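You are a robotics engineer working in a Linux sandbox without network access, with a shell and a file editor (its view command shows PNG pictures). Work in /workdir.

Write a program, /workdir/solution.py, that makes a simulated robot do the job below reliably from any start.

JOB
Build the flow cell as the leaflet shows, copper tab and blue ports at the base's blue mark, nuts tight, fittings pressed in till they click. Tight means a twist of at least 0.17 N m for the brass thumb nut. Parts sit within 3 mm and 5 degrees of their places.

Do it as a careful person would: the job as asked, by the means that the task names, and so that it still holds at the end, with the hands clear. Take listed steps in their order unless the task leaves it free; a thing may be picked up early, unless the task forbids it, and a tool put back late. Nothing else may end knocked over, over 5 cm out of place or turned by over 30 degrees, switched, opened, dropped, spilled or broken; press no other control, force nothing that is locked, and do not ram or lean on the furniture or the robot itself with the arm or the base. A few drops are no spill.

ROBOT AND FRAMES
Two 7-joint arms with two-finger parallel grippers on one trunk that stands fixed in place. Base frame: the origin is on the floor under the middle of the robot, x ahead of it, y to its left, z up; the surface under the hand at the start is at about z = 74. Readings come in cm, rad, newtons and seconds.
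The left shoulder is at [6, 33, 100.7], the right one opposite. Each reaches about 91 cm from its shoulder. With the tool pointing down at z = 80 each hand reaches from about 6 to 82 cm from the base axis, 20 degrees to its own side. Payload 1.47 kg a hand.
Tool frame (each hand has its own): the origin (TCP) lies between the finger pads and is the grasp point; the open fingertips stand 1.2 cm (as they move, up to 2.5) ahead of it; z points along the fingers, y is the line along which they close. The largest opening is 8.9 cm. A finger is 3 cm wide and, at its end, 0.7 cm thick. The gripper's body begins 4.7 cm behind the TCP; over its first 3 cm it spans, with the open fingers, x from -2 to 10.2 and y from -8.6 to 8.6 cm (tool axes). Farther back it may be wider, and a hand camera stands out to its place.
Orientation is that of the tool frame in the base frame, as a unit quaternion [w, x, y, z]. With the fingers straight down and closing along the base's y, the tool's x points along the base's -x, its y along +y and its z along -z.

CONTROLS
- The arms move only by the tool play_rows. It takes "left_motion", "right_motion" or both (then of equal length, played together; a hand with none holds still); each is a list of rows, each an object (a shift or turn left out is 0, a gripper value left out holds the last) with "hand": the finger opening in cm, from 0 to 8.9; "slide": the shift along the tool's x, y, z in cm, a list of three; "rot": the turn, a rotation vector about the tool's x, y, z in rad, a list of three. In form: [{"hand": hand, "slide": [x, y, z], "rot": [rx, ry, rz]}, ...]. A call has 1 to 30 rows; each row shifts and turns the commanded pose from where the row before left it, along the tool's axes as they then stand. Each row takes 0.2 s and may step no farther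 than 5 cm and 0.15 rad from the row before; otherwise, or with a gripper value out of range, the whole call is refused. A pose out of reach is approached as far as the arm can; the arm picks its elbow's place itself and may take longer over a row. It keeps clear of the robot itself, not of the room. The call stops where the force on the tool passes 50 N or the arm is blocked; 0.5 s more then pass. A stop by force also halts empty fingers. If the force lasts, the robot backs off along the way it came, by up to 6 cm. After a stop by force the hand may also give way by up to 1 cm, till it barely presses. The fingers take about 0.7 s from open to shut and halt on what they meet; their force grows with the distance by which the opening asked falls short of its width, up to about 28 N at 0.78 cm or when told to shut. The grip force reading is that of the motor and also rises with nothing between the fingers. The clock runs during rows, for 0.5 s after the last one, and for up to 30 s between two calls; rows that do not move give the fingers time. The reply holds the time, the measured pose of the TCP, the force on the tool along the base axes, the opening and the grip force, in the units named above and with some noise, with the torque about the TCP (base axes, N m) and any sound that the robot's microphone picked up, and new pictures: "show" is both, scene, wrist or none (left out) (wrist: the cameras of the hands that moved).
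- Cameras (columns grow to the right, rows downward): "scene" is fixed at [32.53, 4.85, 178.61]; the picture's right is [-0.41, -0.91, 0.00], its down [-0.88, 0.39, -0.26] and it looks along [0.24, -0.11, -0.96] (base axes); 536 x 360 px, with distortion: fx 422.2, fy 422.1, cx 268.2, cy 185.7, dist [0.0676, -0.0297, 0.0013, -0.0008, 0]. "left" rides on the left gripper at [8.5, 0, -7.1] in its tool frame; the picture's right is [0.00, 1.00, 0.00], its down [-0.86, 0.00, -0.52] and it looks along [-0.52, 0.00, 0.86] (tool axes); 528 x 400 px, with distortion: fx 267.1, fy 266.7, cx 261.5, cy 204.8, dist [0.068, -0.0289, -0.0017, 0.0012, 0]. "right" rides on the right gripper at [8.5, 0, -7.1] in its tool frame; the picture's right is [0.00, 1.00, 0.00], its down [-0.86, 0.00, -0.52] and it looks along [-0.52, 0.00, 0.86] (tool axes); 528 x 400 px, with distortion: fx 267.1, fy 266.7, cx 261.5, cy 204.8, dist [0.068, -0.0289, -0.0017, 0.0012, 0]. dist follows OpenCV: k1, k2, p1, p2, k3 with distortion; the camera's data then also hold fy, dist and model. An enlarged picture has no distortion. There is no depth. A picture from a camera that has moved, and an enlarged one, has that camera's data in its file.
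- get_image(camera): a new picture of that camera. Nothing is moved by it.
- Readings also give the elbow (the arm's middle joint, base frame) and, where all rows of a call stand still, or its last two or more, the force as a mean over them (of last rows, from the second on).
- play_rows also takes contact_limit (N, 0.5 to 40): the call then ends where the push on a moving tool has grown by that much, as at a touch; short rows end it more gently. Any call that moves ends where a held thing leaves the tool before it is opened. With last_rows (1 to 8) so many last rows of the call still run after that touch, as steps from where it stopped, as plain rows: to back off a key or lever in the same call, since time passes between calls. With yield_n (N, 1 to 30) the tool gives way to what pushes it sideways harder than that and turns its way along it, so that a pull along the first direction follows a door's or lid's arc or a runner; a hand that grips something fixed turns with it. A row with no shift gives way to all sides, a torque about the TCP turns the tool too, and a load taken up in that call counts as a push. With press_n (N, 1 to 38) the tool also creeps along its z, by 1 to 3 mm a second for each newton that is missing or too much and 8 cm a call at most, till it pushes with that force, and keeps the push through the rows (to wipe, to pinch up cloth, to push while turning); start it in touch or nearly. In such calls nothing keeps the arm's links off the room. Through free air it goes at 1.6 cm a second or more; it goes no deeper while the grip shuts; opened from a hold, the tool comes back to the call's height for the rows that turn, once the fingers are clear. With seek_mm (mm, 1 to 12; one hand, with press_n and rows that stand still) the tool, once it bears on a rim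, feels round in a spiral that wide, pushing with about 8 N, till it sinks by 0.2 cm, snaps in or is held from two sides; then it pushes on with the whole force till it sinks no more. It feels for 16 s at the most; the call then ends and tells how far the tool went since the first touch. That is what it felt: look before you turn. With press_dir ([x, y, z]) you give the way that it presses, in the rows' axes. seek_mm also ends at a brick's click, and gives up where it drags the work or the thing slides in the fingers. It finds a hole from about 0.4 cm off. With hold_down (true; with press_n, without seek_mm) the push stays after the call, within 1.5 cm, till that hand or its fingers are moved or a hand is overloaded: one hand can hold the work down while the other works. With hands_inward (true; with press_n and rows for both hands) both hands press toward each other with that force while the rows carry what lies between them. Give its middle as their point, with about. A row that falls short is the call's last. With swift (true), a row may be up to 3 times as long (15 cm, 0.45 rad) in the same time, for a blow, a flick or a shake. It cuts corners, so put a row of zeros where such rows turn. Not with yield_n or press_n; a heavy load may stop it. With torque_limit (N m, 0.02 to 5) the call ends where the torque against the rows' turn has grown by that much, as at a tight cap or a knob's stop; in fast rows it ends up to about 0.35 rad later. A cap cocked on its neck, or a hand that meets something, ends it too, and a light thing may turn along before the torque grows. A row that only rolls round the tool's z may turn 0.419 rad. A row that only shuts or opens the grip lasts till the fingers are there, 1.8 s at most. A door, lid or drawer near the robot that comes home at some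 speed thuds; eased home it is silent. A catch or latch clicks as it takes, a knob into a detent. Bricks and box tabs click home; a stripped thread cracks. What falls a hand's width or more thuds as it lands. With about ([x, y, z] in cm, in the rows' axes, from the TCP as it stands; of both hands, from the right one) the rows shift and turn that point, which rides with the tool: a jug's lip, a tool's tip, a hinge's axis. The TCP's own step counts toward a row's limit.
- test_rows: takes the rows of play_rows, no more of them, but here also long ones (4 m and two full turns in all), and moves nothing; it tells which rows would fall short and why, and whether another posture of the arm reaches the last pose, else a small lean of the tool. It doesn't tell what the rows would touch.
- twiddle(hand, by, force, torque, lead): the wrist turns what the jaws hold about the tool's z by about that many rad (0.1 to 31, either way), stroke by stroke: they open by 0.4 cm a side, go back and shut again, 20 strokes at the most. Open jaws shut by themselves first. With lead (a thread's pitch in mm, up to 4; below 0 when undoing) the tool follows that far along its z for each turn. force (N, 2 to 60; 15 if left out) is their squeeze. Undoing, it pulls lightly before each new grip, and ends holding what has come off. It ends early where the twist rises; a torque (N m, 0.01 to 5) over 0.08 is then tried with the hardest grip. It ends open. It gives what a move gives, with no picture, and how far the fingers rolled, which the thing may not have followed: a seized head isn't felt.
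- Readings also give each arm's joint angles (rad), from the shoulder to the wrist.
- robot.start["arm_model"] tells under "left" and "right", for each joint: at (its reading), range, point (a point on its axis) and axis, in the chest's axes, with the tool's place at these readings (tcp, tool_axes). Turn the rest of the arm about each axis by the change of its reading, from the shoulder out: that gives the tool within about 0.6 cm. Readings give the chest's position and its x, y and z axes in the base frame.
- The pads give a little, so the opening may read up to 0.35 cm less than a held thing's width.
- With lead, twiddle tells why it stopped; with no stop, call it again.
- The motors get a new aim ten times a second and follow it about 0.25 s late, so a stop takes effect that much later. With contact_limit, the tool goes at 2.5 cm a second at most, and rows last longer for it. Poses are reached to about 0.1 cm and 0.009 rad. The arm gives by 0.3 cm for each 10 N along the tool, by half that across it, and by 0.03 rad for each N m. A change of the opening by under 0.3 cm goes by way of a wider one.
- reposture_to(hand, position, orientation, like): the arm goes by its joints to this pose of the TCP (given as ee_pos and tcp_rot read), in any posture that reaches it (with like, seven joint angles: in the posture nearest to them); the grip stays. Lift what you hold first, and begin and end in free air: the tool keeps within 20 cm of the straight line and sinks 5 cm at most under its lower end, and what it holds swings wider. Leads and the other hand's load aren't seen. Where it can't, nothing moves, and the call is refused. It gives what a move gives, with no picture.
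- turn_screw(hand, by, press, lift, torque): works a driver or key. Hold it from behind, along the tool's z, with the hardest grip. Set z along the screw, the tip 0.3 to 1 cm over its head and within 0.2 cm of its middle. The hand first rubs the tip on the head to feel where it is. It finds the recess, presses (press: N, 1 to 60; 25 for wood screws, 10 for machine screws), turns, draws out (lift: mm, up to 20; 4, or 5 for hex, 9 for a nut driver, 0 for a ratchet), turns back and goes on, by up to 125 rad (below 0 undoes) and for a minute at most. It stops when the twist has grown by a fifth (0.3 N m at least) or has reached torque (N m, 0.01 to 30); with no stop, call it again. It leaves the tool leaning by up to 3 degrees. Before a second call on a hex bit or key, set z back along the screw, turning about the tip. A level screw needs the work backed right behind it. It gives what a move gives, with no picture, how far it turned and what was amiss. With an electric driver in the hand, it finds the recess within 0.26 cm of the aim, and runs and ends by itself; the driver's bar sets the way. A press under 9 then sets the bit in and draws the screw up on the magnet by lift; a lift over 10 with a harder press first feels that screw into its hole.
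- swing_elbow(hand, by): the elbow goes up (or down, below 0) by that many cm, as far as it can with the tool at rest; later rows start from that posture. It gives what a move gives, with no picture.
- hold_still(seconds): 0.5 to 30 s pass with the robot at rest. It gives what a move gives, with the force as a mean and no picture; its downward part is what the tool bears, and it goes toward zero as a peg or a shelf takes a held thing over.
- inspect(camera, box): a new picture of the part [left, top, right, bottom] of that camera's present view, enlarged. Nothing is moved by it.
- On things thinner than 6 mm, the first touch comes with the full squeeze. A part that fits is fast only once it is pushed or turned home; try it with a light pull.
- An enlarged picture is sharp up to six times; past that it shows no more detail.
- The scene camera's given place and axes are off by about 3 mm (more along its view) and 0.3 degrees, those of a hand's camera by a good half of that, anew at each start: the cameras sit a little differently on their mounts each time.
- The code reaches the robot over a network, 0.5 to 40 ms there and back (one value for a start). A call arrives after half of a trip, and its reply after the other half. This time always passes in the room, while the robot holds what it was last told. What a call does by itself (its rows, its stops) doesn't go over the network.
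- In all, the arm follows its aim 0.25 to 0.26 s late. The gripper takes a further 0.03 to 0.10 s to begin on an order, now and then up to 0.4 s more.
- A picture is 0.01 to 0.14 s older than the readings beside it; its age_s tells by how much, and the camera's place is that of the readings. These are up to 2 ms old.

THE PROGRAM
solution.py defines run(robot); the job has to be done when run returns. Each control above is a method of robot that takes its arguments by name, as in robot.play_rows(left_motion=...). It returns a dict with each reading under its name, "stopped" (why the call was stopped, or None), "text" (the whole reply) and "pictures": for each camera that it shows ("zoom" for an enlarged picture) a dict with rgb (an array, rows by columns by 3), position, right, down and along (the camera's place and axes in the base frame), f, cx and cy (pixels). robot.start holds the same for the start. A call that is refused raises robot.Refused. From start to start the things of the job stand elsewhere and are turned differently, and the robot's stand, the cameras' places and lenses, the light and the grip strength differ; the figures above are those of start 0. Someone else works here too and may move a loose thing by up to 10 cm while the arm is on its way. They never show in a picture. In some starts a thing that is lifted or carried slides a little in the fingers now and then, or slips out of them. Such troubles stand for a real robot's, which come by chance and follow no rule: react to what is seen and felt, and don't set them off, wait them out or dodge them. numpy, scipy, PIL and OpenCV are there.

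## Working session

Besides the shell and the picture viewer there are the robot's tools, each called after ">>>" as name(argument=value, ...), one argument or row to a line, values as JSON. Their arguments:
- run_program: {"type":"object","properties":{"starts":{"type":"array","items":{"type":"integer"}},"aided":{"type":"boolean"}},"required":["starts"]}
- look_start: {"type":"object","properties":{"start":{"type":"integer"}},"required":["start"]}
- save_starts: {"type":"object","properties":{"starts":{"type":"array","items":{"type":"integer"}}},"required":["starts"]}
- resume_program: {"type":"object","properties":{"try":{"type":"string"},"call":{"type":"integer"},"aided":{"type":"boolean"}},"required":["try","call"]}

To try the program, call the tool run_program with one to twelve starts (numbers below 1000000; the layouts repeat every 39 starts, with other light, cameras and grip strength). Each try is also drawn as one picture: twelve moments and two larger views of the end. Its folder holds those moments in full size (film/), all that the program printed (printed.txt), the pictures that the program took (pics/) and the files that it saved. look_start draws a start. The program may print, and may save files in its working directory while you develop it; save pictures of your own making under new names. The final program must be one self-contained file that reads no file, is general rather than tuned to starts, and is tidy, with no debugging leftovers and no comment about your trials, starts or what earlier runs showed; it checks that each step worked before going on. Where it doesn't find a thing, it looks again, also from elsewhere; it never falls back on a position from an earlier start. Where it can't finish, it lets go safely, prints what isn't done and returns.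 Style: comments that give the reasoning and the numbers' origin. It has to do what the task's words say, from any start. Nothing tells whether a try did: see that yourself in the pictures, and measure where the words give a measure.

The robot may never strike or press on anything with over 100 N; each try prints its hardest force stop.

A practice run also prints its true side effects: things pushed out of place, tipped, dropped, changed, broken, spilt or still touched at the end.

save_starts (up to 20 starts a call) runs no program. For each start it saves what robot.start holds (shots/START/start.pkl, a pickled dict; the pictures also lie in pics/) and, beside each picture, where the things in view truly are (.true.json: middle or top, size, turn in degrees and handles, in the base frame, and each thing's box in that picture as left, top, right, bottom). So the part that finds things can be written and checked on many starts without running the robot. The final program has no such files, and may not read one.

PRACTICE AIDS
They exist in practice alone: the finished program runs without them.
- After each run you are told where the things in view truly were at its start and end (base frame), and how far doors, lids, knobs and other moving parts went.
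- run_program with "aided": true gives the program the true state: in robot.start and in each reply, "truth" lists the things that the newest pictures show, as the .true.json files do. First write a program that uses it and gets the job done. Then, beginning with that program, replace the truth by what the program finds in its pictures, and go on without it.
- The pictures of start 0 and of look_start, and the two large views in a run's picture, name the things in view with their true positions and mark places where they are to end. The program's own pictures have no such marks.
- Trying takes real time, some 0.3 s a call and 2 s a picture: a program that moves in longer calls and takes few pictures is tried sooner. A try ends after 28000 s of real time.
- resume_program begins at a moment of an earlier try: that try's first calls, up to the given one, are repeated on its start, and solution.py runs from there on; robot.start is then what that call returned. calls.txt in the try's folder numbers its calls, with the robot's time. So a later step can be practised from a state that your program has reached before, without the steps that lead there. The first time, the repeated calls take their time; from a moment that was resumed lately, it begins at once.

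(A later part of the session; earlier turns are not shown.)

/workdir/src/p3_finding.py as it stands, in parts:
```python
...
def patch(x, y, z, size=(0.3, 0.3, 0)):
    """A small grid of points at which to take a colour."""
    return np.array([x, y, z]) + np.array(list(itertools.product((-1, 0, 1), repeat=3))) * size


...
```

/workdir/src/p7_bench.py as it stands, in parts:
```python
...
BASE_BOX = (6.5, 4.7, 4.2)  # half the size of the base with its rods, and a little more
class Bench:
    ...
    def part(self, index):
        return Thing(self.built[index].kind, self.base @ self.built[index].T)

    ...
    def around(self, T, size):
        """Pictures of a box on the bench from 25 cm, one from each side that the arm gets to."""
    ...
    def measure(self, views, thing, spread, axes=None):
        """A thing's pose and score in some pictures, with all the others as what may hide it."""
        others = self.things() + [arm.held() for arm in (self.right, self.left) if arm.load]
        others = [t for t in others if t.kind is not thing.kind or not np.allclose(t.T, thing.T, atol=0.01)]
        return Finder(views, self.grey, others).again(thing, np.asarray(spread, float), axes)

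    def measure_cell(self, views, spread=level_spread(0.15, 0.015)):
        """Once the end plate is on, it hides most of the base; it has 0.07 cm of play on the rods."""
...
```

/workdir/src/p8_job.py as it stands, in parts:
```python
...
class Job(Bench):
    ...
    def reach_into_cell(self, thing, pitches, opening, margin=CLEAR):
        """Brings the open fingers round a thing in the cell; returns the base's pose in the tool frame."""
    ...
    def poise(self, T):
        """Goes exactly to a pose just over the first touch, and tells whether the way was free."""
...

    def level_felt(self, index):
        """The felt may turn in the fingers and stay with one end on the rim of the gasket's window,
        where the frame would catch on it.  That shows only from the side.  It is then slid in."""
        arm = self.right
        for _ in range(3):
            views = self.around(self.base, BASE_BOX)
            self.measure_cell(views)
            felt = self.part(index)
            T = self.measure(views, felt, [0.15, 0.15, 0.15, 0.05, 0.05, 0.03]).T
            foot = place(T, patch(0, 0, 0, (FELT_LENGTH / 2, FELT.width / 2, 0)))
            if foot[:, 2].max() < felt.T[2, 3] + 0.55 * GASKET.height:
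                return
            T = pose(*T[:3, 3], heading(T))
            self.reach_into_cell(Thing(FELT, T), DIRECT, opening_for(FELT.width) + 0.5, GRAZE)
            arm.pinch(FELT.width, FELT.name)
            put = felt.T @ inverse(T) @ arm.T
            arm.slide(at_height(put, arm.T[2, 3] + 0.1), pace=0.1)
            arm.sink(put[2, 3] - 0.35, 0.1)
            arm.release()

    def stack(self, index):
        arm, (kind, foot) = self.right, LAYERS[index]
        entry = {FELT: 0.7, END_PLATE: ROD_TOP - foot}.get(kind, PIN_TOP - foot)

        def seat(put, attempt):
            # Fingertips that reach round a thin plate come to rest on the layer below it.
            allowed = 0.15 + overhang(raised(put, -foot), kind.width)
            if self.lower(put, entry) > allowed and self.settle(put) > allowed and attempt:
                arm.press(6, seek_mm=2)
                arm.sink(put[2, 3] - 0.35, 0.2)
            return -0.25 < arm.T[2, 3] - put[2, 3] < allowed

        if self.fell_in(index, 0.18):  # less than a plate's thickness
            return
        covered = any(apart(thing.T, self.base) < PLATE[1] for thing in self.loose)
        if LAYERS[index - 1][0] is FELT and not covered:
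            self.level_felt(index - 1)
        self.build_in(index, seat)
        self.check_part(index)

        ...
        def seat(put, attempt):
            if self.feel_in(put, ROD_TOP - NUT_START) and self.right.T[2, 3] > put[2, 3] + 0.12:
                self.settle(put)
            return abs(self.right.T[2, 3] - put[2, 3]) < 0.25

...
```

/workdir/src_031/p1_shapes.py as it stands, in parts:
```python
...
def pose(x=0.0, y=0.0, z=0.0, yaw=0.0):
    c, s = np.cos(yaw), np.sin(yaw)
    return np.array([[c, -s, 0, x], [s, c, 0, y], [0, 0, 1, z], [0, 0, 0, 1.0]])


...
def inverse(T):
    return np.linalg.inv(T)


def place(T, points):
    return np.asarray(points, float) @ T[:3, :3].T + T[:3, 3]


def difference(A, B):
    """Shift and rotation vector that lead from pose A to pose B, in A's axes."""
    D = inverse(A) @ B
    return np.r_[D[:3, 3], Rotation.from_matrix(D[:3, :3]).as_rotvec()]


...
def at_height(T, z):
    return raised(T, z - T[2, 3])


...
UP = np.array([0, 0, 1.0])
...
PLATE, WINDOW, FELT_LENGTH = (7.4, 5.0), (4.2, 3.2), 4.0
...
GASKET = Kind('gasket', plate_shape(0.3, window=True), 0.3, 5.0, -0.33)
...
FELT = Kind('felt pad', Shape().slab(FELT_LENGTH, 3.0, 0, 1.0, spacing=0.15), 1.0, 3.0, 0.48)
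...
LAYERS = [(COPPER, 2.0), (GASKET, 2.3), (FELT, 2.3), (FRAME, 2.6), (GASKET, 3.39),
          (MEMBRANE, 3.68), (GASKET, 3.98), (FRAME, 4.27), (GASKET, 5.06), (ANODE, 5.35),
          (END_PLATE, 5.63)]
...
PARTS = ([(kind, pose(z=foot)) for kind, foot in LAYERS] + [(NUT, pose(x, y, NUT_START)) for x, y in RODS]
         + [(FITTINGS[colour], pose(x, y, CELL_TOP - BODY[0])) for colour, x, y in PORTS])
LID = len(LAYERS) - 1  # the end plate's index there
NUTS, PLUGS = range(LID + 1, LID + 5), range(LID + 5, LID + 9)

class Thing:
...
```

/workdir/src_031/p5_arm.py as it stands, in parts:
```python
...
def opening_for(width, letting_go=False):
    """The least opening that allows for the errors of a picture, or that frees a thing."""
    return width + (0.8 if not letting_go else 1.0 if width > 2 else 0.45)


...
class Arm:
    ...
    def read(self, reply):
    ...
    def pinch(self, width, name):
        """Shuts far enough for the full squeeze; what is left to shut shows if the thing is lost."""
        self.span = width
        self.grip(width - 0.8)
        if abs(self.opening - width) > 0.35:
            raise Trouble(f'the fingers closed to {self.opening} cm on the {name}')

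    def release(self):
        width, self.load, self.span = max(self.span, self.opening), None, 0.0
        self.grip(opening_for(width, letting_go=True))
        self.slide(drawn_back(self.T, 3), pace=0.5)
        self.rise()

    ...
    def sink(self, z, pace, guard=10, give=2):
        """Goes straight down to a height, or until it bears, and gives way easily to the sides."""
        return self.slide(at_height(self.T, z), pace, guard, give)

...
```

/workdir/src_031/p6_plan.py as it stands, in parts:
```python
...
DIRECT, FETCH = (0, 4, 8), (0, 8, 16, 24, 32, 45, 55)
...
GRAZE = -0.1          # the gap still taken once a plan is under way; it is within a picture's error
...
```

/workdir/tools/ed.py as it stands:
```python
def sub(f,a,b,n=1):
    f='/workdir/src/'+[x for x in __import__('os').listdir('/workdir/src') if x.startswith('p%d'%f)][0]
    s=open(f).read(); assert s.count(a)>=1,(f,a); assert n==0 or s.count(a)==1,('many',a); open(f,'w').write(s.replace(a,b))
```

>>> run_program(
  starts=[20,21,22,23,24,25,26,28,29,30],
  aided=true,
)

```text
start 20: the program ran to its end; ended at 305 s after 166 calls; force stops 0; side effects: none; picture: runs/032_start20/film.png
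truly, at the start (base frame, cm): cell base middle [60.7, -19.3, 78.2], turned -102.0 degrees; copper cathode middle [38.5, 9.8, 75.6], turned -175.0 degrees; black gasket middle [40.4, 1.9, 75.6], turned -175.0 degrees; white flow frame middle [61.8, -4.3, 75.9], turned 5.0 degrees; black gasket middle [51.4, -5.2, 75.6], turned 5.0 degrees; orange membrane middle [50.8, 2.8, 75.6], turned 5.0 degrees; black gasket middle [61.1, 3.6, 75.6], turned 5.0 degrees; white flow frame middle [41.1, -6.1, 75.9], turned -175.0 degrees; black gasket middle [50.1, 10.7, 75.6], turned 5.0 degrees; titanium anode middle [61.7, 11.7, 75.6], turned 5.0 degrees; carbon felt pad middle [48.3, -26.2, 74.5], turned 159.0 degrees; cell end plate middle [50.1, -43.6, 74.7], turned 127.0 degrees; brass thumb nut middle [58.4, -32.2, 74.8], turned 72.0 degrees; brass thumb nut middle [60.4, -37.0, 74.8], turned 91.0 degrees; brass thumb nut middle [64.6, -51.8, 74.8], turned -98.0 degrees; brass thumb nut middle [54.4, -56.7, 74.8], turned -43.0 degrees
truly, at the end (base frame, cm): cell base middle [60.5, -19.4, 78.2], turned -102.0 degrees; copper cathode middle [60.8, -18.2, 76.1], turned 77.0 degrees; black gasket middle [60.6, -19.3, 76.4], turned -102.0 degrees; white flow frame middle [61.8, -4.3, 75.9], turned 5.0 degrees; black gasket middle [51.4, -5.2, 75.6], turned 5.0 degrees; orange membrane middle [50.8, 2.8, 75.6], turned 5.0 degrees; black gasket middle [61.1, 3.6, 75.6], turned 5.0 degrees; white flow frame middle [60.6, -19.3, 77.0], turned -102.0 degrees; black gasket middle [50.1, 10.8, 75.6], turned 5.0 degrees; titanium anode middle [61.7, 11.7, 75.6], turned 5.0 degrees; carbon felt pad middle [60.6, -19.3, 76.8], turned -102.0 degrees; cell end plate middle [50.1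, -43.6, 74.7], turned 127.0 degrees; brass thumb nut middle [58.4, -32.2, 74.8], turned 72.0 degrees; brass thumb nut middle [60.4, -37.0, 74.8], turned 91.0 degrees; brass thumb nut middle [64.6, -51.8, 74.8], turned -98.0 degrees; brass thumb nut middle [54.4, -56.7, 74.8], turned -43.0 degrees
[31] a thumb nut is not seen; looking again
felt offset (0, 0)
[166] The cell is built.
[166] sim 305 s, real 595 s, cpu 62 s

start 21: the program ran to its end; ended at 246 s after 142 calls; force stops 0; side effects: none; picture: runs/032_start21/film.png
truly, at the start (base frame, cm): cell base middle [64.9, -9.2, 78.2], turned 63.0 degrees; copper cathode middle [46.4, 23.2, 75.6], turned 175.0 degrees; black gasket middle [46.9, 15.1, 75.6], turned 175.0 degrees; white flow frame middle [66.9, 5.3, 75.9], turned -5.0 degrees; black gasket middle [56.5, 6.2, 75.6], turned -5.0 degrees; orange membrane middle [57.2, 14.2, 75.6], turned -5.0 degrees; black gasket middle [67.6, 13.2, 75.6], turned -5.0 degrees; white flow frame middle [46.2, 7.2, 75.9], turned 175.0 degrees; black gasket middle [58.0, 22.2, 75.6], turned -5.0 degrees; titanium anode middle [69.5, 21.1, 75.6], turned -5.0 degrees; carbon felt pad middle [35.1, -6.5, 74.5], turned -173.0 degrees; cell end plate middle [42.7, -34.3, 74.7], turned -130.0 degrees; brass thumb nut middle [49.2, -11.8, 74.8], turned 12.0 degrees; brass thumb nut middle [64.8, -26.2, 74.8], turned -148.0 degrees; brass thumb nut middle [57.4, -26.9, 74.8], turned 121.0 degrees; brass thumb nut middle [64.4, -34.8, 74.8], turned 36.0 degrees
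truly, at the end (base frame, cm): cell base middle [64.9, -9.2, 78.2], turned 63.0 degrees; copper cathode middle [64.5, -10.3, 76.1], turned -117.0 degrees; black gasket middle [65.0, -9.2, 76.4], turned -117.0 degrees; white flow frame middle [66.9, 5.3, 75.9], turned -5.0 degrees; black gasket middle [56.5, 6.2, 75.6], turned -5.0 degrees; orange membrane middle [57.2, 14.2, 75.6], turned -5.0 degrees; black gasket middle [67.6, 13.3, 75.6], turned -5.0 degrees; white flow frame middle [65.0, -9.2, 77.0], turned -117.0 degrees; black gasket middle [58.0, 22.2, 75.6], turned -5.0 degrees; titanium anode middle [69.5, 21.1, 75.6], turned -5.0 degrees; carbon felt pad middle [65.1, -9.2, 76.8], turned -117.0 degrees; cell end plate middle [42.7, -34.3, 74.7], turned -130.0 degrees; brass thumb nut middle [49.2, -11.8, 74.8], turned 12.0 degrees; brass thumb nut middle [64.8, -26.2, 74.8], turned -148.0 degrees; brass thumb nut middle [57.4, -26.9, 74.8], turned 121.0 degrees; brass thumb nut middle [64.4, -34.8, 74.8], turned 36.0 degrees
felt offset (-0.27, 0)
[142] The cell is built.
[142] sim 246 s, real 453 s, cpu 30 s

start 22: the program ran to its end; ended at 219 s after 129 calls; force stops 0; side effects: none; picture: runs/032_start22/film.png
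truly, at the start (base frame, cm): cell base middle [52.9, -12.7, 78.2], turned -19.0 degrees; copper cathode middle [43.2, 18.3, 75.6], turned -174.0 degrees; black gasket middle [45.3, 10.5, 75.6], turned -174.0 degrees; white flow frame middle [66.8, 4.8, 75.9], turned 6.0 degrees; black gasket middle [56.5, 3.6, 75.6], turned 6.0 degrees; orange membrane middle [55.6, 11.6, 75.6], turned 6.0 degrees; black gasket middle [65.9, 12.7, 75.6], turned 6.0 degrees; white flow frame middle [46.1, 2.5, 75.9], turned -174.0 degrees; black gasket middle [54.7, 19.5, 75.6], turned 6.0 degrees; titanium anode middle [66.3, 20.8, 75.6], turned 6.0 degrees; carbon felt pad middle [49.0, -34.2, 74.5], turned 35.0 degrees; cell end plate middle [34.9, -24.9, 74.7], turned -153.0 degrees; brass thumb nut middle [75.0, -14.2, 74.8], turned 120.0 degrees; brass thumb nut middle [64.5, -26.6, 74.8], turned 95.0 degrees; brass thumb nut middle [58.9, -24.7, 74.8], turned 75.0 degrees; brass thumb nut middle [56.1, -31.2, 74.8], turned 77.0 degrees
truly, at the end (base frame, cm): cell base middle [52.9, -12.7, 78.2], turned -19.0 degrees; copper cathode middle [51.8, -12.3, 76.1], turned 161.0 degrees; black gasket middle [52.9, -12.7, 76.4], turned 161.0 degrees; white flow frame middle [66.8, 4.8, 75.9], turned 6.0 degrees; black gasket middle [56.5, 3.6, 75.6], turned 6.0 degrees; orange membrane middle [55.6, 11.6, 75.6], turned 6.0 degrees; black gasket middle [65.9, 12.7, 75.6], turned 6.0 degrees; white flow frame middle [52.9, -12.7, 77.0], turned 161.0 degrees; black gasket middle [54.7, 19.5, 75.6], turned 6.0 degrees; titanium anode middle [66.3, 20.8, 75.6], turned 6.0 degrees; carbon felt pad middle [53.0, -12.7, 76.8], turned -19.0 degrees; cell end plate middle [34.9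, -24.9, 74.7], turned -153.0 degrees; brass thumb nut middle [75.0, -14.2, 74.8], turned 120.0 degrees; brass thumb nut middle [64.5, -26.6, 74.8], turned 95.0 degrees; brass thumb nut middle [58.9, -24.7, 74.8], turned 75.0 degrees; brass thumb nut middle [56.1, -31.2, 74.8], turned 77.0 degrees
felt offset (0, 0)
[129] The cell is built.
[129] sim 219 s, real 436 s, cpu 33 s

start 23: the program ran to its end; ended at 281 s after 170 calls; force stops 0; side effects: none; picture: runs/032_start23/film.png
truly, at the start (base frame, cm): cell base middle [63.0, -8.8, 78.2], turned -158.0 degrees; copper cathode middle [40.4, 18.6, 75.6], turned -175.0 degrees; black gasket middle [42.3, 10.7, 75.6], turned -175.0 degrees; white flow frame middle [63.7, 4.7, 75.9], turned 5.0 degrees; black gasket middle [53.4, 3.7, 75.6], turned 5.0 degrees; orange membrane middle [52.6, 11.7, 75.6], turned 5.0 degrees; black gasket middle [63.0, 12.6, 75.6], turned 5.0 degrees; white flow frame middle [43.0, 2.8, 75.9], turned -175.0 degrees; black gasket middle [51.9, 19.7, 75.6], turned 5.0 degrees; titanium anode middle [63.5, 20.7, 75.6], turned 5.0 degrees; carbon felt pad middle [70.7, -44.6, 74.5], turned 130.0 degrees; cell end plate middle [45.4, -34.7, 74.7], turned 73.0 degrees; brass thumb nut middle [56.8, -18.8, 74.8], turned -98.0 degrees; brass thumb nut middle [58.5, -26.6, 74.8], turned -149.0 degrees; brass thumb nut middle [65.6, -19.3, 74.8], turned 122.0 degrees; brass thumb nut middle [57.2, -38.6, 74.8], turned -160.0 degrees
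truly, at the end (base frame, cm): cell base middle [63.0, -8.8, 78.2], turned -158.0 degrees; copper cathode middle [64.2, -8.3, 76.1], turned 21.0 degrees; black gasket middle [63.1, -8.8, 76.4], turned -158.0 degrees; white flow frame middle [63.7, 4.7, 75.9], turned 5.0 degrees; black gasket middle [53.4, 3.7, 75.6], turned 5.0 degrees; orange membrane middle [52.6, 11.7, 75.6], turned 5.0 degrees; black gasket middle [63.0, 12.6, 75.6], turned 5.0 degrees; white flow frame middle [63.1, -8.8, 77.0], turned -158.0 degrees; black gasket middle [51.9, 19.6, 75.6], turned 5.0 degrees; titanium anode middle [63.5, 20.7, 75.6], turned 5.0 degrees; carbon felt pad middle [63.1, -8.8, 76.8], turned -158.0 degrees; cell end plate middle [45.4, -34.7, 74.7], turned 73.0 degrees; brass thumb nut middle [56.8, -18.8, 74.8], turned -98.0 degrees; brass thumb nut middle [58.5, -26.6, 74.8], turned -149.0 degrees; brass thumb nut middle [65.6, -19.3, 74.8], turned 122.0 degrees; brass thumb nut middle [57.2, -38.6, 74.8], turned -160.0 degrees
felt offset (0.22, -0.22)
[169] The cell is built.
[169] sim 281 s, real 506 s, cpu 34 s

start 24: the program ran to its end; ended at 268 s after 156 calls; force stops 0; side effects: none; picture: runs/032_start24/film.png
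truly, at the start (base frame, cm): cell base middle [60.4, -7.6, 78.2], turned -23.0 degrees; copper cathode middle [45.4, 19.8, 75.6], turned -173.0 degrees; black gasket middle [47.5, 12.0, 75.6], turned -173.0 degrees; white flow frame middle [69.1, 6.5, 75.9], turned 7.0 degrees; black gasket middle [58.8, 5.3, 75.6], turned 7.0 degrees; orange membrane middle [57.9, 13.2, 75.6], turned 7.0 degrees; black gasket middle [68.2, 14.4, 75.6], turned 7.0 degrees; white flow frame middle [48.5, 4.1, 75.9], turned -173.0 degrees; black gasket middle [56.9, 21.2, 75.6], turned 7.0 degrees; titanium anode middle [68.5, 22.5, 75.6], turned 7.0 degrees; carbon felt pad middle [43.0, -14.7, 74.5], turned -126.0 degrees; cell end plate middle [38.0, -26.6, 74.7], turned -73.0 degrees; brass thumb nut middle [58.7, -17.7, 74.8], turned 7.0 degrees; brass thumb nut middle [50.7, -17.7, 74.8], turned 110.0 degrees; brass thumb nut middle [55.0, -32.1, 74.8], turned 127.0 degrees; brass thumb nut middle [59.9, -26.4, 74.8], turned -82.0 degrees
truly, at the end (base frame, cm): cell base middle [60.3, -7.7, 78.2], turned -23.0 degrees; copper cathode middle [59.2, -7.2, 76.1], turned 157.0 degrees; black gasket middle [60.3, -7.7, 76.4], turned 157.0 degrees; white flow frame middle [69.1, 6.5, 75.9], turned 7.0 degrees; black gasket middle [58.8, 5.3, 75.6], turned 7.0 degrees; orange membrane middle [57.9, 13.2, 75.6], turned 7.0 degrees; black gasket middle [68.2, 14.4, 75.6], turned 7.0 degrees; white flow frame middle [60.2, -7.7, 77.0], turned 156.0 degrees; black gasket middle [56.9, 21.2, 75.6], turned 7.0 degrees; titanium anode middle [68.5, 22.5, 75.6], turned 7.0 degrees; carbon felt pad middle [60.3, -7.7, 76.8], turned 156.0 degrees; cell end plate middle [38.0, -26.6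, 74.7], turned -73.0 degrees; brass thumb nut middle [58.7, -17.7, 74.8], turned 7.0 degrees; brass thumb nut middle [50.7, -17.7, 74.8], turned 110.0 degrees; brass thumb nut middle [55.0, -32.1, 74.8], turned 127.0 degrees; brass thumb nut middle [59.9, -26.4, 74.8], turned -82.0 degrees
felt offset (0.22, -0.22)
[156] The cell is built.
[156] sim 268 s, real 526 s, cpu 33 s

start 25: the program ran to its end; ended at 300 s after 179 calls; force stops 0; side effects: none; picture: runs/032_start25/film.png
truly, at the start (base frame, cm): cell base middle [70.7, -9.2, 78.2], turned 98.0 degrees; copper cathode middle [51.6, 19.6, 75.6], turned 179.0 degrees; black gasket middle [52.6, 11.6, 75.6], turned 179.0 degrees; white flow frame middle [73.3, 3.2, 75.9], turned -1.0 degrees; black gasket middle [62.9, 3.4, 75.6], turned -1.0 degrees; orange membrane middle [63.0, 11.4, 75.6], turned -1.0 degrees; black gasket middle [73.4, 11.2, 75.6], turned -1.0 degrees; white flow frame middle [52.5, 3.6, 75.9], turned 179.0 degrees; black gasket middle [63.2, 19.4, 75.6], turned -1.0 degrees; titanium anode middle [74.8, 19.2, 75.6], turned -1.0 degrees; carbon felt pad middle [63.4, -19.5, 74.5], turned -177.0 degrees; cell end plate middle [51.3, -10.5, 74.7], turned -143.0 degrees; brass thumb nut middle [65.4, -24.1, 74.8], turned 86.0 degrees; brass thumb nut middle [61.6, -29.3, 74.8], turned 13.0 degrees; brass thumb nut middle [55.3, -31.5, 74.8], turned 97.0 degrees; brass thumb nut middle [65.2, -35.6, 74.8], turned 98.0 degrees
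truly, at the end (base frame, cm): cell base middle [66.3, -9.1, 78.2], turned 91.0 degrees; copper cathode middle [66.4, -10.3, 76.1], turned -89.0 degrees; black gasket middle [66.3, -9.1, 76.4], turned -88.0 degrees; white flow frame middle [73.3, 3.2, 75.9], turned -1.0 degrees; black gasket middle [62.9, 3.4, 75.6], turned -1.0 degrees; orange membrane middle [63.0, 11.4, 75.6], turned -1.0 degrees; black gasket middle [73.4, 11.2, 75.6], turned -1.0 degrees; white flow frame middle [66.3, -9.2, 77.0], turned -89.0 degrees; black gasket middle [63.2, 19.4, 75.6], turned -1.0 degrees; titanium anode middle [74.8, 19.2, 75.6], turned -1.0 degrees; carbon felt pad middle [66.3, -9.1, 76.8], turned 91.0 degrees; cell end plate middle [51.3, -10.5, 74.7], turned -143.0 degrees; brass thumb nut middle [65.4, -24.1, 74.8], turned 86.0 degrees; brass thumb nut middle [61.6, -29.3, 74.8], turned 13.0 degrees; brass thumb nut middle [55.3, -31.5, 74.8], turned 97.0 degrees; brass thumb nut middle [65.2, -35.6, 74.8], turned 98.0 degrees
felt offset (0.27, 0)
[176] The cell is built.
[176] sim 300 s, real 522 s, cpu 34 s

start 26: the program ran to its end; ended at 414 s after 226 calls; force stops 0; side effects: none; picture: runs/032_start26/film.png
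truly, at the start (base frame, cm): cell base middle [52.3, -8.6, 78.2], turned 118.0 degrees; copper cathode middle [50.2, 22.0, 75.6], turned -180.0 degrees; black gasket middle [51.4, 14.0, 75.6], turned -180.0 degrees; white flow frame middle [72.3, 6.1, 75.9], turned 0.0 degrees; black gasket middle [61.9, 6.0, 75.6], turned 0.0 degrees; orange membrane middle [61.8, 14.0, 75.6], turned 0.0 degrees; black gasket middle [72.2, 14.1, 75.6], turned 0.0 degrees; white flow frame middle [51.5, 6.0, 75.9], turned -180.0 degrees; black gasket middle [61.8, 22.0, 75.6], turned 0.0 degrees; titanium anode middle [73.4, 22.1, 75.6], turned 0.0 degrees; carbon felt pad middle [51.6, -44.1, 74.5], turned 139.0 degrees; cell end plate middle [45.9, -28.3, 74.7], turned 21.0 degrees; brass thumb nut middle [64.9, -9.4, 74.8], turned -80.0 degrees; brass thumb nut middle [66.1, -18.9, 74.8], turned 20.0 degrees; brass thumb nut middle [59.6, -35.2, 74.8], turned -13.0 degrees; brass thumb nut middle [65.0, -32.0, 74.8], turned -172.0 degrees
truly, at the end (base frame, cm): cell base middle [52.3, -8.6, 78.2], turned 118.0 degrees; copper cathode middle [52.9, -9.6, 76.1], turned -62.0 degrees; black gasket middle [52.4, -8.6, 76.4], turned 118.0 degrees; white flow frame middle [72.3, 6.1, 75.9], turned 0.0 degrees; black gasket middle [61.9, 6.0, 75.6], turned 0.0 degrees; orange membrane middle [61.8, 14.0, 75.6], turned 0.0 degrees; black gasket middle [72.2, 14.1, 75.6], turned 0.0 degrees; white flow frame middle [52.4, -8.6, 77.0], turned 118.0 degrees; black gasket middle [61.8, 22.0, 75.6], turned 0.0 degrees; titanium anode middle [73.4, 22.1, 75.6], turned 0.0 degrees; carbon felt pad middle [52.4, -8.6, 76.8], turned 118.0 degrees; cell end plate middle [45.9, -28.3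, 74.7], turned 21.0 degrees; brass thumb nut middle [64.9, -9.4, 74.8], turned -80.0 degrees; brass thumb nut middle [66.1, -18.9, 74.8], turned 20.0 degrees; brass thumb nut middle [59.6, -35.2, 74.8], turned -13.0 degrees; brass thumb nut middle [65.0, -32.0, 74.8], turned -172.0 degrees
[63] the gasket is no longer in the right hand; looking again
felt offset (0.27, 0)
[226] The cell is built.
[226] sim 414 s, real 691 s, cpu 84 s

start 28: the program ran to its end; ended at 297 s after 171 calls; force stops 0; side effects: none; picture: runs/032_start28/film.png
truly, at the start (base frame, cm): cell base middle [58.3, -10.9, 78.2], turned -66.0 degrees; copper cathode middle [49.1, 21.9, 75.6], turned 179.0 degrees; black gasket middle [50.2, 13.8, 75.6], turned 179.0 degrees; white flow frame middle [70.8, 5.5, 75.9], turned -1.0 degrees; black gasket middle [60.4, 5.7, 75.6], turned -1.0 degrees; orange membrane middle [60.6, 13.7, 75.6], turned -1.0 degrees; black gasket middle [71.0, 13.5, 75.6], turned -1.0 degrees; white flow frame middle [50.0, 5.8, 75.9], turned 179.0 degrees; black gasket middle [60.7, 21.7, 75.6], turned -1.0 degrees; titanium anode middle [72.3, 21.5, 75.6], turned -1.0 degrees; carbon felt pad middle [55.9, -43.9, 74.5], turned 18.0 degrees; cell end plate middle [37.1, -12.2, 74.7], turned 47.0 degrees; brass thumb nut middle [72.5, -10.0, 74.8], turned 2.0 degrees; brass thumb nut middle [74.3, -15.7, 74.8], turned 73.0 degrees; brass thumb nut middle [48.7, -32.4, 74.8], turned 115.0 degrees; brass thumb nut middle [64.5, -39.9, 74.8], turned 176.0 degrees
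truly, at the end (base frame, cm): cell base middle [58.3, -10.9, 78.2], turned -65.0 degrees; copper cathode middle [57.8, -9.7, 76.1], turned 114.0 degrees; black gasket middle [58.4, -10.9, 76.4], turned 115.0 degrees; white flow frame middle [70.8, 5.5, 75.9], turned -1.0 degrees; black gasket middle [60.4, 5.7, 75.6], turned -1.0 degrees; orange membrane middle [60.6, 13.7, 75.6], turned -1.0 degrees; black gasket middle [71.0, 13.5, 75.6], turned -1.0 degrees; white flow frame middle [58.3, -10.9, 77.0], turned 115.0 degrees; black gasket middle [60.7, 21.7, 75.6], turned -1.0 degrees; titanium anode middle [72.3, 21.5, 75.6], turned -1.0 degrees; carbon felt pad middle [58.3, -10.9, 76.8], turned 114.0 degrees; cell end plate middle [37.1, -12.2, 74.7], turned 47.0 degrees; brass thumb nut middle [72.5, -10.0, 74.8], turned 2.0 degrees; brass thumb nut middle [74.3, -15.7, 74.8], turned 73.0 degrees; brass thumb nut middle [48.7, -32.4, 74.8], turned 115.0 degrees; brass thumb nut middle [64.5, -39.9, 74.8], turned 176.0 degrees
felt offset (0.22, -0.22)
[171] The cell is built.
[171] sim 297 s, real 549 s, cpu 40 s

start 29: the program ran to its end; ended at 235 s after 138 calls; force stops 0; side effects: none; picture: runs/032_start29/film.png
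truly, at the start (base frame, cm): cell base middle [60.5, -10.9, 78.2], turned -89.0 degrees; copper cathode middle [51.2, 19.5, 75.6], turned -180.0 degrees; black gasket middle [52.4, 11.5, 75.6], turned -180.0 degrees; white flow frame middle [73.2, 3.5, 75.9], turned 0.0 degrees; black gasket middle [62.8, 3.5, 75.6], turned 0.0 degrees; orange membrane middle [62.8, 11.5, 75.6], turned 0.0 degrees; black gasket middle [73.2, 11.5, 75.6], turned 0.0 degrees; white flow frame middle [52.4, 3.5, 75.9], turned -180.0 degrees; black gasket middle [62.8, 19.5, 75.6], turned 0.0 degrees; titanium anode middle [74.4, 19.5, 75.6], turned 0.0 degrees; carbon felt pad middle [56.4, -41.5, 74.5], turned -162.0 degrees; cell end plate middle [42.4, -10.8, 74.7], turned -81.0 degrees; brass thumb nut middle [48.5, -24.0, 74.8], turned -2.0 degrees; brass thumb nut middle [60.1, -31.2, 74.8], turned -120.0 degrees; brass thumb nut middle [55.8, -24.8, 74.8], turned -53.0 degrees; brass thumb nut middle [63.4, -41.7, 74.8], turned 38.0 degrees
truly, at the end (base frame, cm): cell base middle [60.5, -10.9, 78.2], turned -90.0 degrees; copper cathode middle [60.6, -9.7, 76.1], turned 90.0 degrees; black gasket middle [60.6, -10.8, 76.4], turned -89.0 degrees; white flow frame middle [73.2, 3.5, 75.9], turned 0.0 degrees; black gasket middle [62.8, 3.5, 75.6], turned 0.0 degrees; orange membrane middle [62.8, 11.5, 75.6], turned 0.0 degrees; black gasket middle [73.2, 11.5, 75.6], turned 0.0 degrees; white flow frame middle [60.6, -10.8, 77.0], turned -89.0 degrees; black gasket middle [62.8, 19.5, 75.6], turned 0.0 degrees; titanium anode middle [74.4, 19.5, 75.6], turned 0.0 degrees; carbon felt pad middle [60.6, -10.8, 76.8], turned -89.0 degrees; cell end plate middle [42.4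, -10.8, 74.7], turned -81.0 degrees; brass thumb nut middle [48.5, -24.0, 74.8], turned -2.0 degrees; brass thumb nut middle [60.1, -31.2, 74.8], turned -120.0 degrees; brass thumb nut middle [55.8, -24.8, 74.8], turned -53.0 degrees; brass thumb nut middle [63.4, -41.7, 74.8], turned 38.0 degrees
felt offset (0, 0)
[138] The cell is built.
[138] sim 234 s, real 434 s, cpu 31 s

start 30: the program ran to its end; ended at 592 s after 289 calls; force stops 0; side effects: none; picture: runs/032_start30/film.png
truly, at the start (base frame, cm): cell base middle [62.5, -12.4, 78.2], turned -168.0 degrees; copper cathode middle [42.6, 23.0, 75.6], turned 160.0 degrees; black gasket middle [41.0, 15.0, 75.6], turned 160.0 degrees; white flow frame middle [57.7, 0.3, 75.9], turned -20.0 degrees; black gasket middle [48.0, 3.9, 75.6], turned -20.0 degrees; orange membrane middle [50.7, 11.4, 75.6], turned -20.0 degrees; black gasket middle [60.5, 7.8, 75.6], turned -20.0 degrees; white flow frame middle [38.2, 7.5, 75.9], turned 160.0 degrees; black gasket middle [53.5, 18.9, 75.6], turned -20.0 degrees; titanium anode middle [64.4, 14.9, 75.6], turned -20.0 degrees; carbon felt pad middle [54.4, -27.2, 74.5], turned 5.0 degrees; cell end plate middle [42.9, -15.2, 74.7], turned -77.0 degrees; brass thumb nut middle [73.9, -10.0, 74.8], turned 35.0 degrees; brass thumb nut middle [57.1, -22.2, 74.8], turned 119.0 degrees; brass thumb nut middle [60.2, -28.4, 74.8], turned -67.0 degrees; brass thumb nut middle [58.3, -41.5, 74.8], turned 49.0 degrees
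truly, at the end (base frame, cm): cell base middle [62.0, -12.7, 78.2], turned -168.0 degrees; copper cathode middle [63.2, -12.5, 76.1], turned 12.0 degrees; black gasket middle [41.0, 15.0, 75.6], turned 160.0 degrees; white flow frame middle [57.7, 0.3, 75.9], turned -20.0 degrees; black gasket middle [62.0, -12.7, 76.4], turned 12.0 degrees; orange membrane middle [50.7, 11.4, 75.6], turned -20.0 degrees; black gasket middle [60.5, 7.8, 75.6], turned -20.0 degrees; white flow frame middle [62.0, -12.7, 77.0], turned -168.0 degrees; black gasket middle [53.5, 18.9, 75.6], turned -20.0 degrees; titanium anode middle [64.4, 14.9, 75.6], turned -20.0 degrees; carbon felt pad middle [62.0, -12.6, 76.8], turned 12.0 degrees; cell end plate middle [42.9, -15.2, 74.7], turned -77.0 degrees; brass thumb nut middle [73.9, -10.0, 74.8], turned 35.0 degrees; brass thumb nut middle [57.1, -22.2, 74.8], turned 119.0 degrees; brass thumb nut middle [60.2, -28.4, 74.8], turned -67.0 degrees; brass thumb nut middle [58.3, -41.5, 74.8], turned 49.0 degrees
felt offset (0, 0.25)
[126] the fingers closed to 2.13 cm on the felt pad; looking again
[211] the flow frame does not go into its place; looking again
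[289] The cell is built.
[289] sim 592 s, real 951 s, cpu 97 s
```

```bash
cd /workdir; for s in 20 21 22 23 24 25 26 28 29 30; do echo "== $s"; awk '/STEP 3 /{p=1} p' runs/032_start$s/log.txt | grep -E "STEP 4|measure felt|LOWER|SETTLE|PRINT" | sed -E 's/\([^)]*\)//; s/off .*//; s/measure felt pad//; s/ +/ /g' | cut -c1-90 | tr '\n' ';' | sed 's/STEP/\n STEP/g'; echo; done; awk '/STEP 4 /{p=1} p' runs/032_start30/log.txt | head -24 | cut -c1-170; grep -A22 SURVEY runs/032_start20/log.txt | grep -E "nut|wall"
```

```text
== 20
[97 185s] d [-0.03 0.05 0. 0. 0. 0.76] score 0.86;[111 208s] LOWER short 0.19 ;[112 209s] SETTLE short 0.18 ;[121 221s] LOWER short -0.01 ;[125 226s] d [-0.05 -0.03 -0.23 0. 0. 0.2 ] score 0.93;[125 226s] 
 STEP 4 part 4 ;[134 239s] d [-0.16 -0.03 0.02 0.3 -0.1 0.48] score 0.83;[149 268s] LOWER short 0.59 ;[150 270s] SETTLE short 0.58 ;[158 282s] LOWER short 0.66 ;[159 284s] SETTLE short 0.65 ;[166 305s] PRINT The cell is built.;[166 305s] PRINT sim 305 s, real 595 s, cpu 62 s;
== 21
[72 134s] d [-0.03 -0.07 0. 0. 0. 0.61] score 0.94;[85 155s] LOWER short 0.16 ;[86 157s] SETTLE short 0.16 ;[90 162s] d [-0.08 -0.04 0.31 0. 0. 0.03] score 0.75;[90 162s] 
 STEP 4 part 4 ;[99 176s] d [-0.21 -0.06 0.2 -0.39 3.95 0.06] score 0.79;[119 208s] d [ 0.12 -0.05 0.03 -0.58 -0.15 0.28] score 0.81;[135 234s] LOWER short 0.54 ;[137 238s] SETTLE short -0.04 ;[142 246s] PRINT The cell is built.;[142 246s] PRINT sim 246 s, real 453 s, cpu 30 s;
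== 22
[72 131s] d [-0.03 -0.06 0. 0. 0. 1.05] score 0.92;[86 153s] LOWER short -0.02 ;[90 157s] d [ 0.02 0.02 -0.18 0. 0. 0.15] score 0.75;[90 157s] 
 STEP 4 part 4 ;[99 171s] d [ 0.13 0.02 0.03 -0.19 -0.18 0.17] score 0.80;[114 196s] LOWER short 0.72 ;[115 198s] SETTLE short 0.71 ;[124 212s] LOWER short 0.03 ;[129 219s] PRINT The cell is built.;[129 219s] PRINT sim 219 s, real 436 s, cpu 33 s;
== 23
[78 139s] d [-0.02 -0.01 0. 0. 0. -0. ] score 0.81;[86 154s] d [-0.03 0.04 -0.03 -0.02 -0.07 -0.03] score 0.97;[86 154s] d [-0.03 0.04 -0.04 -0. -0.34 -0.02] score 0.97;[95 170s] d [0.05 0.07 0. 0. 0. 0.33] score 0.93;[107 190s] LOWER short 0.28 ;[108 192s] SETTLE short 0.28 ;[112 196s] d [-0.07 0.05 -0.29 0. 0. 0.01] score 0.50;[112 196s] 
 STEP 4 part 4 ;[123 211s] d [-0.4 -0.17 0.32 0.36 -0.15 0.24] score 0.73;[147 245s] d [-0.1 0.01 0.04 -0.65 0.34 0.38] score 0.74;[162 271s] LOWER short 0.61 ;[164 274s] SETTLE short -0.02 ;[169 281s] PRINT The cell is built.;[169 281s] PRINT sim 281 s, real 506 s, cpu 34 s;
== 24
[74 129s] d [ 0.03 -0. 0. 0. 0. 0.48] score 0.79;[88 151s] LOWER short 0.26 ;[89 153s] SETTLE short 0.26 ;[93 157s] d [ 0.03 -0.03 -0.07 0. 0. -0.02] score 0.58;[93 157s] 
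 STEP 4 part 4 ;[102 170s] d [ 0.24 0.31 0.31 -1.08 -0.29 -0.13] score 0.71;[122 202s] d [ 0.05 0.14 0.04 -0.42 -0.31 0.26] score 0.79;[137 227s] LOWER short 0.69 ;[138 229s] SETTLE short 0.68 ;[148 243s] LOWER short 0.69 ;[149 245s] SETTLE short 0.67 ;[156 268s] PRINT The cell is built.;[156 268s] PRINT sim 268 s, real 526 s, cpu 33 s;
== 25
[87 153s] d [ 0.07 -0.02 0. 0. 0. 0.53] score 0.93;[99 170s] d [ 0.15 0.05 -0.05 -0.02 -0.34 0.02] score 0.90;[99 170s] d [ 0.16 0.05 0.01 0.01 -0.94 0.02] score 0.95;[108 190s] d [-0.07 0.1 0. 0. 0. -0.09] score 0.95;[122 215s] LOWER short 0.22 ;[123 217s] SETTLE short 0.20 ;[127 221s] d [ 0.08 -0.08 -0.35 0. 0. 0.17] score 0.70;[127 221s] 
 STEP 4 part 4 ;[136 235s] d [ 0.37 -0.09 0.12 -0.24 -2.1 1.21] score 0.69;[156 267s] d [-0. 0.03 0.01 -0.32 0.2 0.12] score 0.85;[171 293s] LOWER short -0.01 ;[176 300s] PRINT The cell is built.;[176 300s] PRINT sim 300 s, real 522 s, cpu 34 s;
== 26
[136 270s] d [-0. -0.01 0. 0. 0. 0.61] score 0.83;[143 281s] d [-0.05 -0. 0.06 -0.27 0.01 -0.08] score 0.73;[143 281s] d [-0.02 0.1 -0.27 19.45 0.01 -0.05] score 0.71;[152 295s] d [ 0.04 -0.03 0. 0. 0. 0.38] score 0.86;[164 316s] LOWER short 0.23 ;[167 320s] SETTLE short -0.18 ;[171 326s] d [-0.06 0.02 -0.17 0. 0. 0.02] score 0.56;[171 326s] 
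 STEP 4 part 4 ;[184 346s] d [-0.31 -0.24 0.33 -0.89 0.06 0.32] score 0.78;[206 382s] d [-0.01 -0.01 0.04 -0.22 0.15 -0.15] score 0.86;[221 407s] LOWER short 0.01 ;[226 414s] PRINT The cell is built.;[226 414s] PRINT sim 414 s, real 691 s, cpu 84 s;
== 28
[78 142s] d [-0.03 -0. 0. 0. 0. -0.51] score 0.73;[85 154s] d [ 0.02 0.03 0.14 1.13 -0.01 -0.04] score 0.60;[85 154s] d [-0.07 -0.32 -0.03 -0.42 0.03 0.02] score 0.83;[103 188s] d [-0.02 -0.01 0. 0. 0. -0.04] score 0.90;[115 212s] LOWER short 0.25 ;[116 213s] SETTLE short 0.23 ;[120 218s] d [ 0. 0.13 -0.07 0. 0. 0.25] score 0.76;[120 218s] 
 STEP 4 part 4 ;[129 230s] d [ 0.14 0.24 0.2 5.51 -0.03 0.2 ] score 0.77;[149 261s] d [ 0.02 -0.02 0.03 0.37 0.36 -0.11] score 0.79;[166 289s] LOWER short -0.01 ;[171 297s] PRINT The cell is built.;[171 297s] PRINT sim 297 s, real 549 s, cpu 40 s;
== 29
[75 133s] d [-0.07 -0.04 0. 0. 0. -0.59] score 0.88;[82 144s] d [-0.05 -0.02 -0.07 -0.1 -0.1 0.06] score 0.75;[82 144s] d [-0.09 -0.02 -0.1 -0.09 0.12 0.06] score 0.76;[91 159s] d [ 0.11 0.01 0. 0. 0. -0.12] score 0.91;[105 180s] LOWER short -0.00 ;[109 185s] d [-0. 0.02 -0.08 0. 0. 0.09] score 0.95;[109 185s] 
 STEP 4 part 4 ;[118 198s] d [-0.03 0.03 0.04 0.35 0.01 0.32] score 0.81;[133 227s] LOWER short 0.00 ;[138 234s] PRINT The cell is built.;[138 234s] PRINT sim 234 s, real 434 s, cpu 31 s;
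== 30
[74 141s] d [-0.05 -0.06 0. 0. 0. -0.14] score 0.92;[86 161s] LOWER short 0.26 ;[87 163s] SETTLE short 0.26 ;[91 168s] d [ 0. -0.02 -0.01 0. 0. -0.07] score 0.56;[91 168s] 
 STEP 4 part 4 ;[100 184s] d [-0.08 0.34 0.22 5.59 0.14 0.6 ] score 0.73;[120 218s] d [-0.13 0.14 0.21 5.81 0.17 0.25] score 0.72;[126 228s] PRINT the fingers closed to 2.13 cm on the felt pad; looking again;[150 263s] 
 STEP 4 part 4 ;[158 299s] d [-0.06 -0.16 0.05 0.27 0.02 0.19] score 0.75;[174 326s] LOWER short 0.75 ;[175 328s] SETTLE short 0.74 ;[183 341s] LOWER short 0.76 ;[184 343s] SETTLE short 0.75 ;[195 369s] LOWER short 0.73 ;[196 370s] SETTLE short 0.73 ;[206 402s] LOWER short 0.73 ;[207 404s] SETTLE short 0.72 ;[211 425s] PRINT the flow frame does not go into its place; looking again;[249 502s] 
 STEP 4 part 4 ;[257 530s] d [-0.08 -0.14 0.07 0.47 0.16 0.41] score 0.68;[272 555s] LOWER short 0.77 ;[273 557s] SETTLE short 0.76 ;[281 570s] LOWER short 0.78 ;[282 572s] SETTLE short 0.77 ;[289 592s] PRINT The cell is built.;[289 592s] PRINT sim 592 s, real 951 s, cpu 97 s;
[91 168s] STEP 4 part 4 (flow frame)
[92 169s]     play r 1  [62.6, -12.52, 89.94] w 8.89 F [0.4, -0.4, 0.5] q3 0.0 q7 0.1
[93 173s]     repo r 0  [55.76, -13.99, 89.64] w 8.89 F [-1.0, 0.9, 0.0] q3 0.6 q7 -2.8
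[95 179s]     repo r 0  [63.94, -19.25, 89.58] w 8.89 F [0.3, 0.4, 0.3] q3 -0.0 q7 1.6
[97 182s]     repo r 0  [69.22, -11.03, 89.61] w 8.89 F [0.4, -0.6, 0.4] q3 0.0 q7 0.1
[99 184s]     repo r 0  [61.0, -5.72, 89.64] w 8.89 F [0.3, -0.9, -0.1] q3 -0.0 q7 -1.3
[100 184s]   measure base (62.48 -12.46 74.00 y-167.8 t0.0) d [-0.02 -0.06  0.    0.    0.   -0.  ] score 0.63
[100 184s]   measure felt pad (62.63 -12.77 76.52 y-167.1 t5.6) d [-0.08  0.34  0.22  5.59  0.14  0.6 ] score 0.73
[101 188s]     repo r 0  [62.63, -12.75, 89.96] w 8.89 F [1.0, 0.4, 0.5] q3 -0.0 q7 0.1
[102 189s]     play r 1  [62.63, -12.75, 89.97] w 4.3 F [0.2, -0.6, -0.2] q3 -0.0 q7 0.1
[103 189s]   measure base (62.49 -12.49 74.00 y-167.8 t0.0) d [-0.01  0.04  0.    0.    0.   -0.  ] score 0.69
[104 190s]     play r 5  [62.63, -12.78, 82.99] w 4.3 F [-0.6, -0.3, -0.3] q3 -0.0 q7 0.1
[105 193s]     play r 11 {'contact_limit': 5} [62.63, -12.86, 79.48] w 4.3 F [-0.6, -0.2, 0.1] q3 -0.0 q7 0.1
[106 194s]     play r 1  [62.63, -12.85, 79.5] w 3.1 F [0.2, -0.3, 0.3] q3 -0.0 q7 0.1
[107 195s]     play r 4  [62.49, -12.47, 79.64] w 3.1 F [0.8, 0.4, 0.1] q3 -0.0 q7 0.1
[108 198s]     play r 8 {'contact_limit': 10} [62.55, -12.45, 79.49] w 3.1 F [-0.4, -0.1, 1.3] q3 -0.0 q7 0.1 stopped in row 8 (right hand): the force on the tool changed
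[109 198s]     play r 1  [62.55, -12.44, 79.48] w 4.03 F [-0.3, 0.0, -0.9] q3 -0.0 q7 0.1
[110 200s]     play r 6  [62.59, -12.43, 82.45] w 4.03 F [-0.3, 0.7, 0.0] q3 -0.0 q7 0.1
[111 202s]     play r 5  [62.51, -12.45, 89.95] w 4.03 F [0.0, 0.0, -0.1] q3 -0.0 q7 0.1
[112 203s]     play r 1  [62.52, -12.44, 89.98] w 8.88 F [-0.7, -0.2, 0.2] q3 -0.0 q7 0.1
[113 207s]     repo r 0  [55.71, -13.92, 89.6] w 8.88 F [0.9, 0.6, -0.2] q3 0.6 q7 -2.8
[115 213s]     repo r 0  [63.94, -19.18, 89.59] w 8.88 F [0.5, -0.3, -0.2] q3 -0.0 q7 1.6
[117 216s]     repo r 0  [69.27, -10.99, 89.61] w 8.88 F [-0.9, 1.0, 0.2] q3 0.0 q7 0.1
[119 218s]     repo r 0  [61.02, -5.81, 89.62] w 8.88 F [0.3, -0.1, -0.4] q3 -0.0 q7 -1.3
      wall (30.00 -58.60 74.20 y0.5 t0.0) 1.00 
      thumb nut (64.52 -51.77 74.00 y0.0 t0.0) 0.86 
      thumb nut (60.36 -36.97 74.00 y0.0 t0.0) 0.80 
      thumb nut (58.32 -32.16 74.00 y0.0 t0.0) 0.79 
      wall (30.00 -58.60 74.20 y0.5 t0.0) 1.00 
      thumb nut (60.34 -36.98 74.00 y0.0 t0.0) 0.86 
      thumb nut (58.32 -32.17 74.00 y0.0 t0.0) 0.83 
      thumb nut (54.29 -56.64 74.00 y0.0 t0.0) 0.82 
      thumb nut (64.51 -51.76 74.00 y0.0 t0.0) 0.82 
```

```bash
cd /workdir; awk '/^\[120 /{p=1} p' runs/032_start30/log.txt | head -10 | cut -c1-170; cat > /tmp/i.py <<'EOF'
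exec(open('tools/ed.py').read())
s=open('src/p8_job.py').read()
a=s.index('    def level_felt'); b=s.index('    def stack(self')
s=s[:a]+'''    def centre_felt(self):
        """The frame's window clears the felt by 0.1 cm.  It catches on a felt that lies as far aside
        as the gasket's play allows, or that has turned in the fingers and stayed with one edge on
        the gasket.  That shows only from the sides; such a felt is slid to the middle."""
        arm, spot = self.right, PARTS[PAD][1]
        for corrections in itertools.count():
            views = self.around(self.base, BASE_BOX)
            self.measure_cell(views)
            middle = self.base @ spot
            T = self.measure(views, self.part(PAD), [0.15, 0.15, 0.15, 0.05, 0.05, 0.03]).T
            aside = difference(middle, T)[:2]
            self.built[PAD].T = spot @ pose(*np.clip(aside, -0.1, 0.1))
            foot = place(T, patch(0, 0, 0, (FELT_LENGTH / 2, FELT.width / 2, 0)))
            flat = foot[:, 2].max() < middle[2, 3] + 0.55 * GASKET.height
            if flat and np.abs(aside).max() < 0.125 or corrections == 3:
                return
            self.reach_into_cell(Thing(FELT, levelled(T)), DIRECT, opening_for(FELT.width) + 0.5, GRAZE)
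            arm.pinch(FELT.width, FELT.name)
            hold = inverse(arm.T) @ T
            hold[1, 3] -= place(hold, 0.75 * FELT.height * UP)[1]  # the fingers have centred its upper half
            put = middle @ inverse(levelled(arm.T @ hold)) @ arm.T
            self.poise(at_height(put, arm.T[2, 3] + 0.1))
            arm.sink(put[2, 3] - 0.2, 0.1, guard=4, give=10)
            arm.release()

'''+s[b:]
open('src/p8_job.py','w').write(s)
sub(8,'''        if LAYERS[index - 1][0] is FELT and not covered:
            self.level_felt(index - 1)
''','''        if index == PAD + 1 and not covered:
            self.centre_felt()
''')
sub(8,'''        def seat(put, attempt):
            # Fingertips''','''        def seat(put, attempt):
            if index == PAD + 1:  # the frame uses its own play to follow the felt
                put = self.part(PAD).T @ inverse(self.base @ PARTS[PAD][1]) @ put
            # Fingertips''')
sub(1,'''LID = len(LAYERS) - 1  # the end plate's index there
''','''PAD, LID = 2, len(LAYERS) - 1  # the indices of the felt and the end plate there
''')
EOF
python3 /tmp/i.py; grep -n "PAD\b" src/*.py | head -3; grep -n "def at_height" -B6 -A22 src/p1_shapes.py
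```

```text
[120 218s]   measure base (62.48 -12.46 74.00 y-167.7 t0.0) d [ 0.01 -0.03  0.    0.    0.    0.04] score 0.66
[120 218s]   measure felt pad (62.64 -12.57 76.51 y-167.5 t5.8) d [-0.13  0.14  0.21  5.81  0.17  0.25] score 0.72
[121 221s]     repo r 0  [62.61, -12.62, 89.98] w 8.88 F [0.3, -0.3, -0.7] q3 0.0 q7 0.1
[122 222s]     play r 1  [62.62, -12.61, 89.99] w 4.32 F [0.5, -0.1, 0.6] q3 0.0 q7 0.1
[123 222s]   measure base (62.50 -12.47 74.00 y-167.8 t0.0) d [-0.02  0.01  0.    0.    0.   -0.06] score 0.72
[124 224s]     play r 5  [62.68, -12.53, 82.88] w 4.32 F [-0.6, 0.2, 0.4] q3 0.0 q7 0.1
[125 226s]     play r 10 {'contact_limit': 5} [62.65, -12.53, 79.51] w 4.32 F [-0.9, 0.6, -1.0] q3 0.0 q7 0.1
[126 228s]     play r 1  [62.7, -12.54, 79.85] w 2.13 F [-0.3, -1.2, 1.3] q3 0.0 q7 0.1 stopped in row 1 (right hand): the held thing left the tool; the commanded pose is
[126 228s] PRINT the fingers closed to 2.13 cm on the felt pad; looking again
[127 229s]     play r 1  [62.69, -12.55, 79.83] w 4.06 F [-0.1, 0.2, 0.1] q3 0.0 q7 0.1
src/p1_shapes.py:351:PAD, LID = 2, len(LAYERS) - 1  # the indices of the felt and the end plate there
src/p8_job.py:155:        arm, spot = self.right, PARTS[PAD][1]
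src/p8_job.py:160:            T = self.measure(views, self.part(PAD), [0.15, 0.15, 0.15, 0.05, 0.05, 0.03]).T
71-
72-
73-def raised(T, dz):
74-    return pose(z=dz) @ T
75-
76-
77:def at_height(T, z):
78-    return raised(T, z - T[2, 3])
79-
80-
81-def unit(vectors):
82-    return vectors / (np.linalg.norm(vectors, axis=-1, keepdims=True) + 1e-9)
83-
84-
85-def wrap(angle, period=2 * np.pi):
86-    return (angle + period / 2) % period - period / 2
87-
88-
89-# ---------------------------------------------------------------------------------------------
90-# Shapes.  All sizes were measured in enlarged hand-camera pictures.  A shape's origin is the
91-# middle of its foot; x runs along its length, from the blue end to the red end.
92-# ---------------------------------------------------------------------------------------------
93-
94-UP = np.array([0, 0, 1.0])
95-
96-
97-def rectangle(length, width, x=0.0):
98-    a, b = length / 2, width / 2
99-    return [(x - a, -b), (x + a, -b), (x + a, b), (x - a, b)]
```

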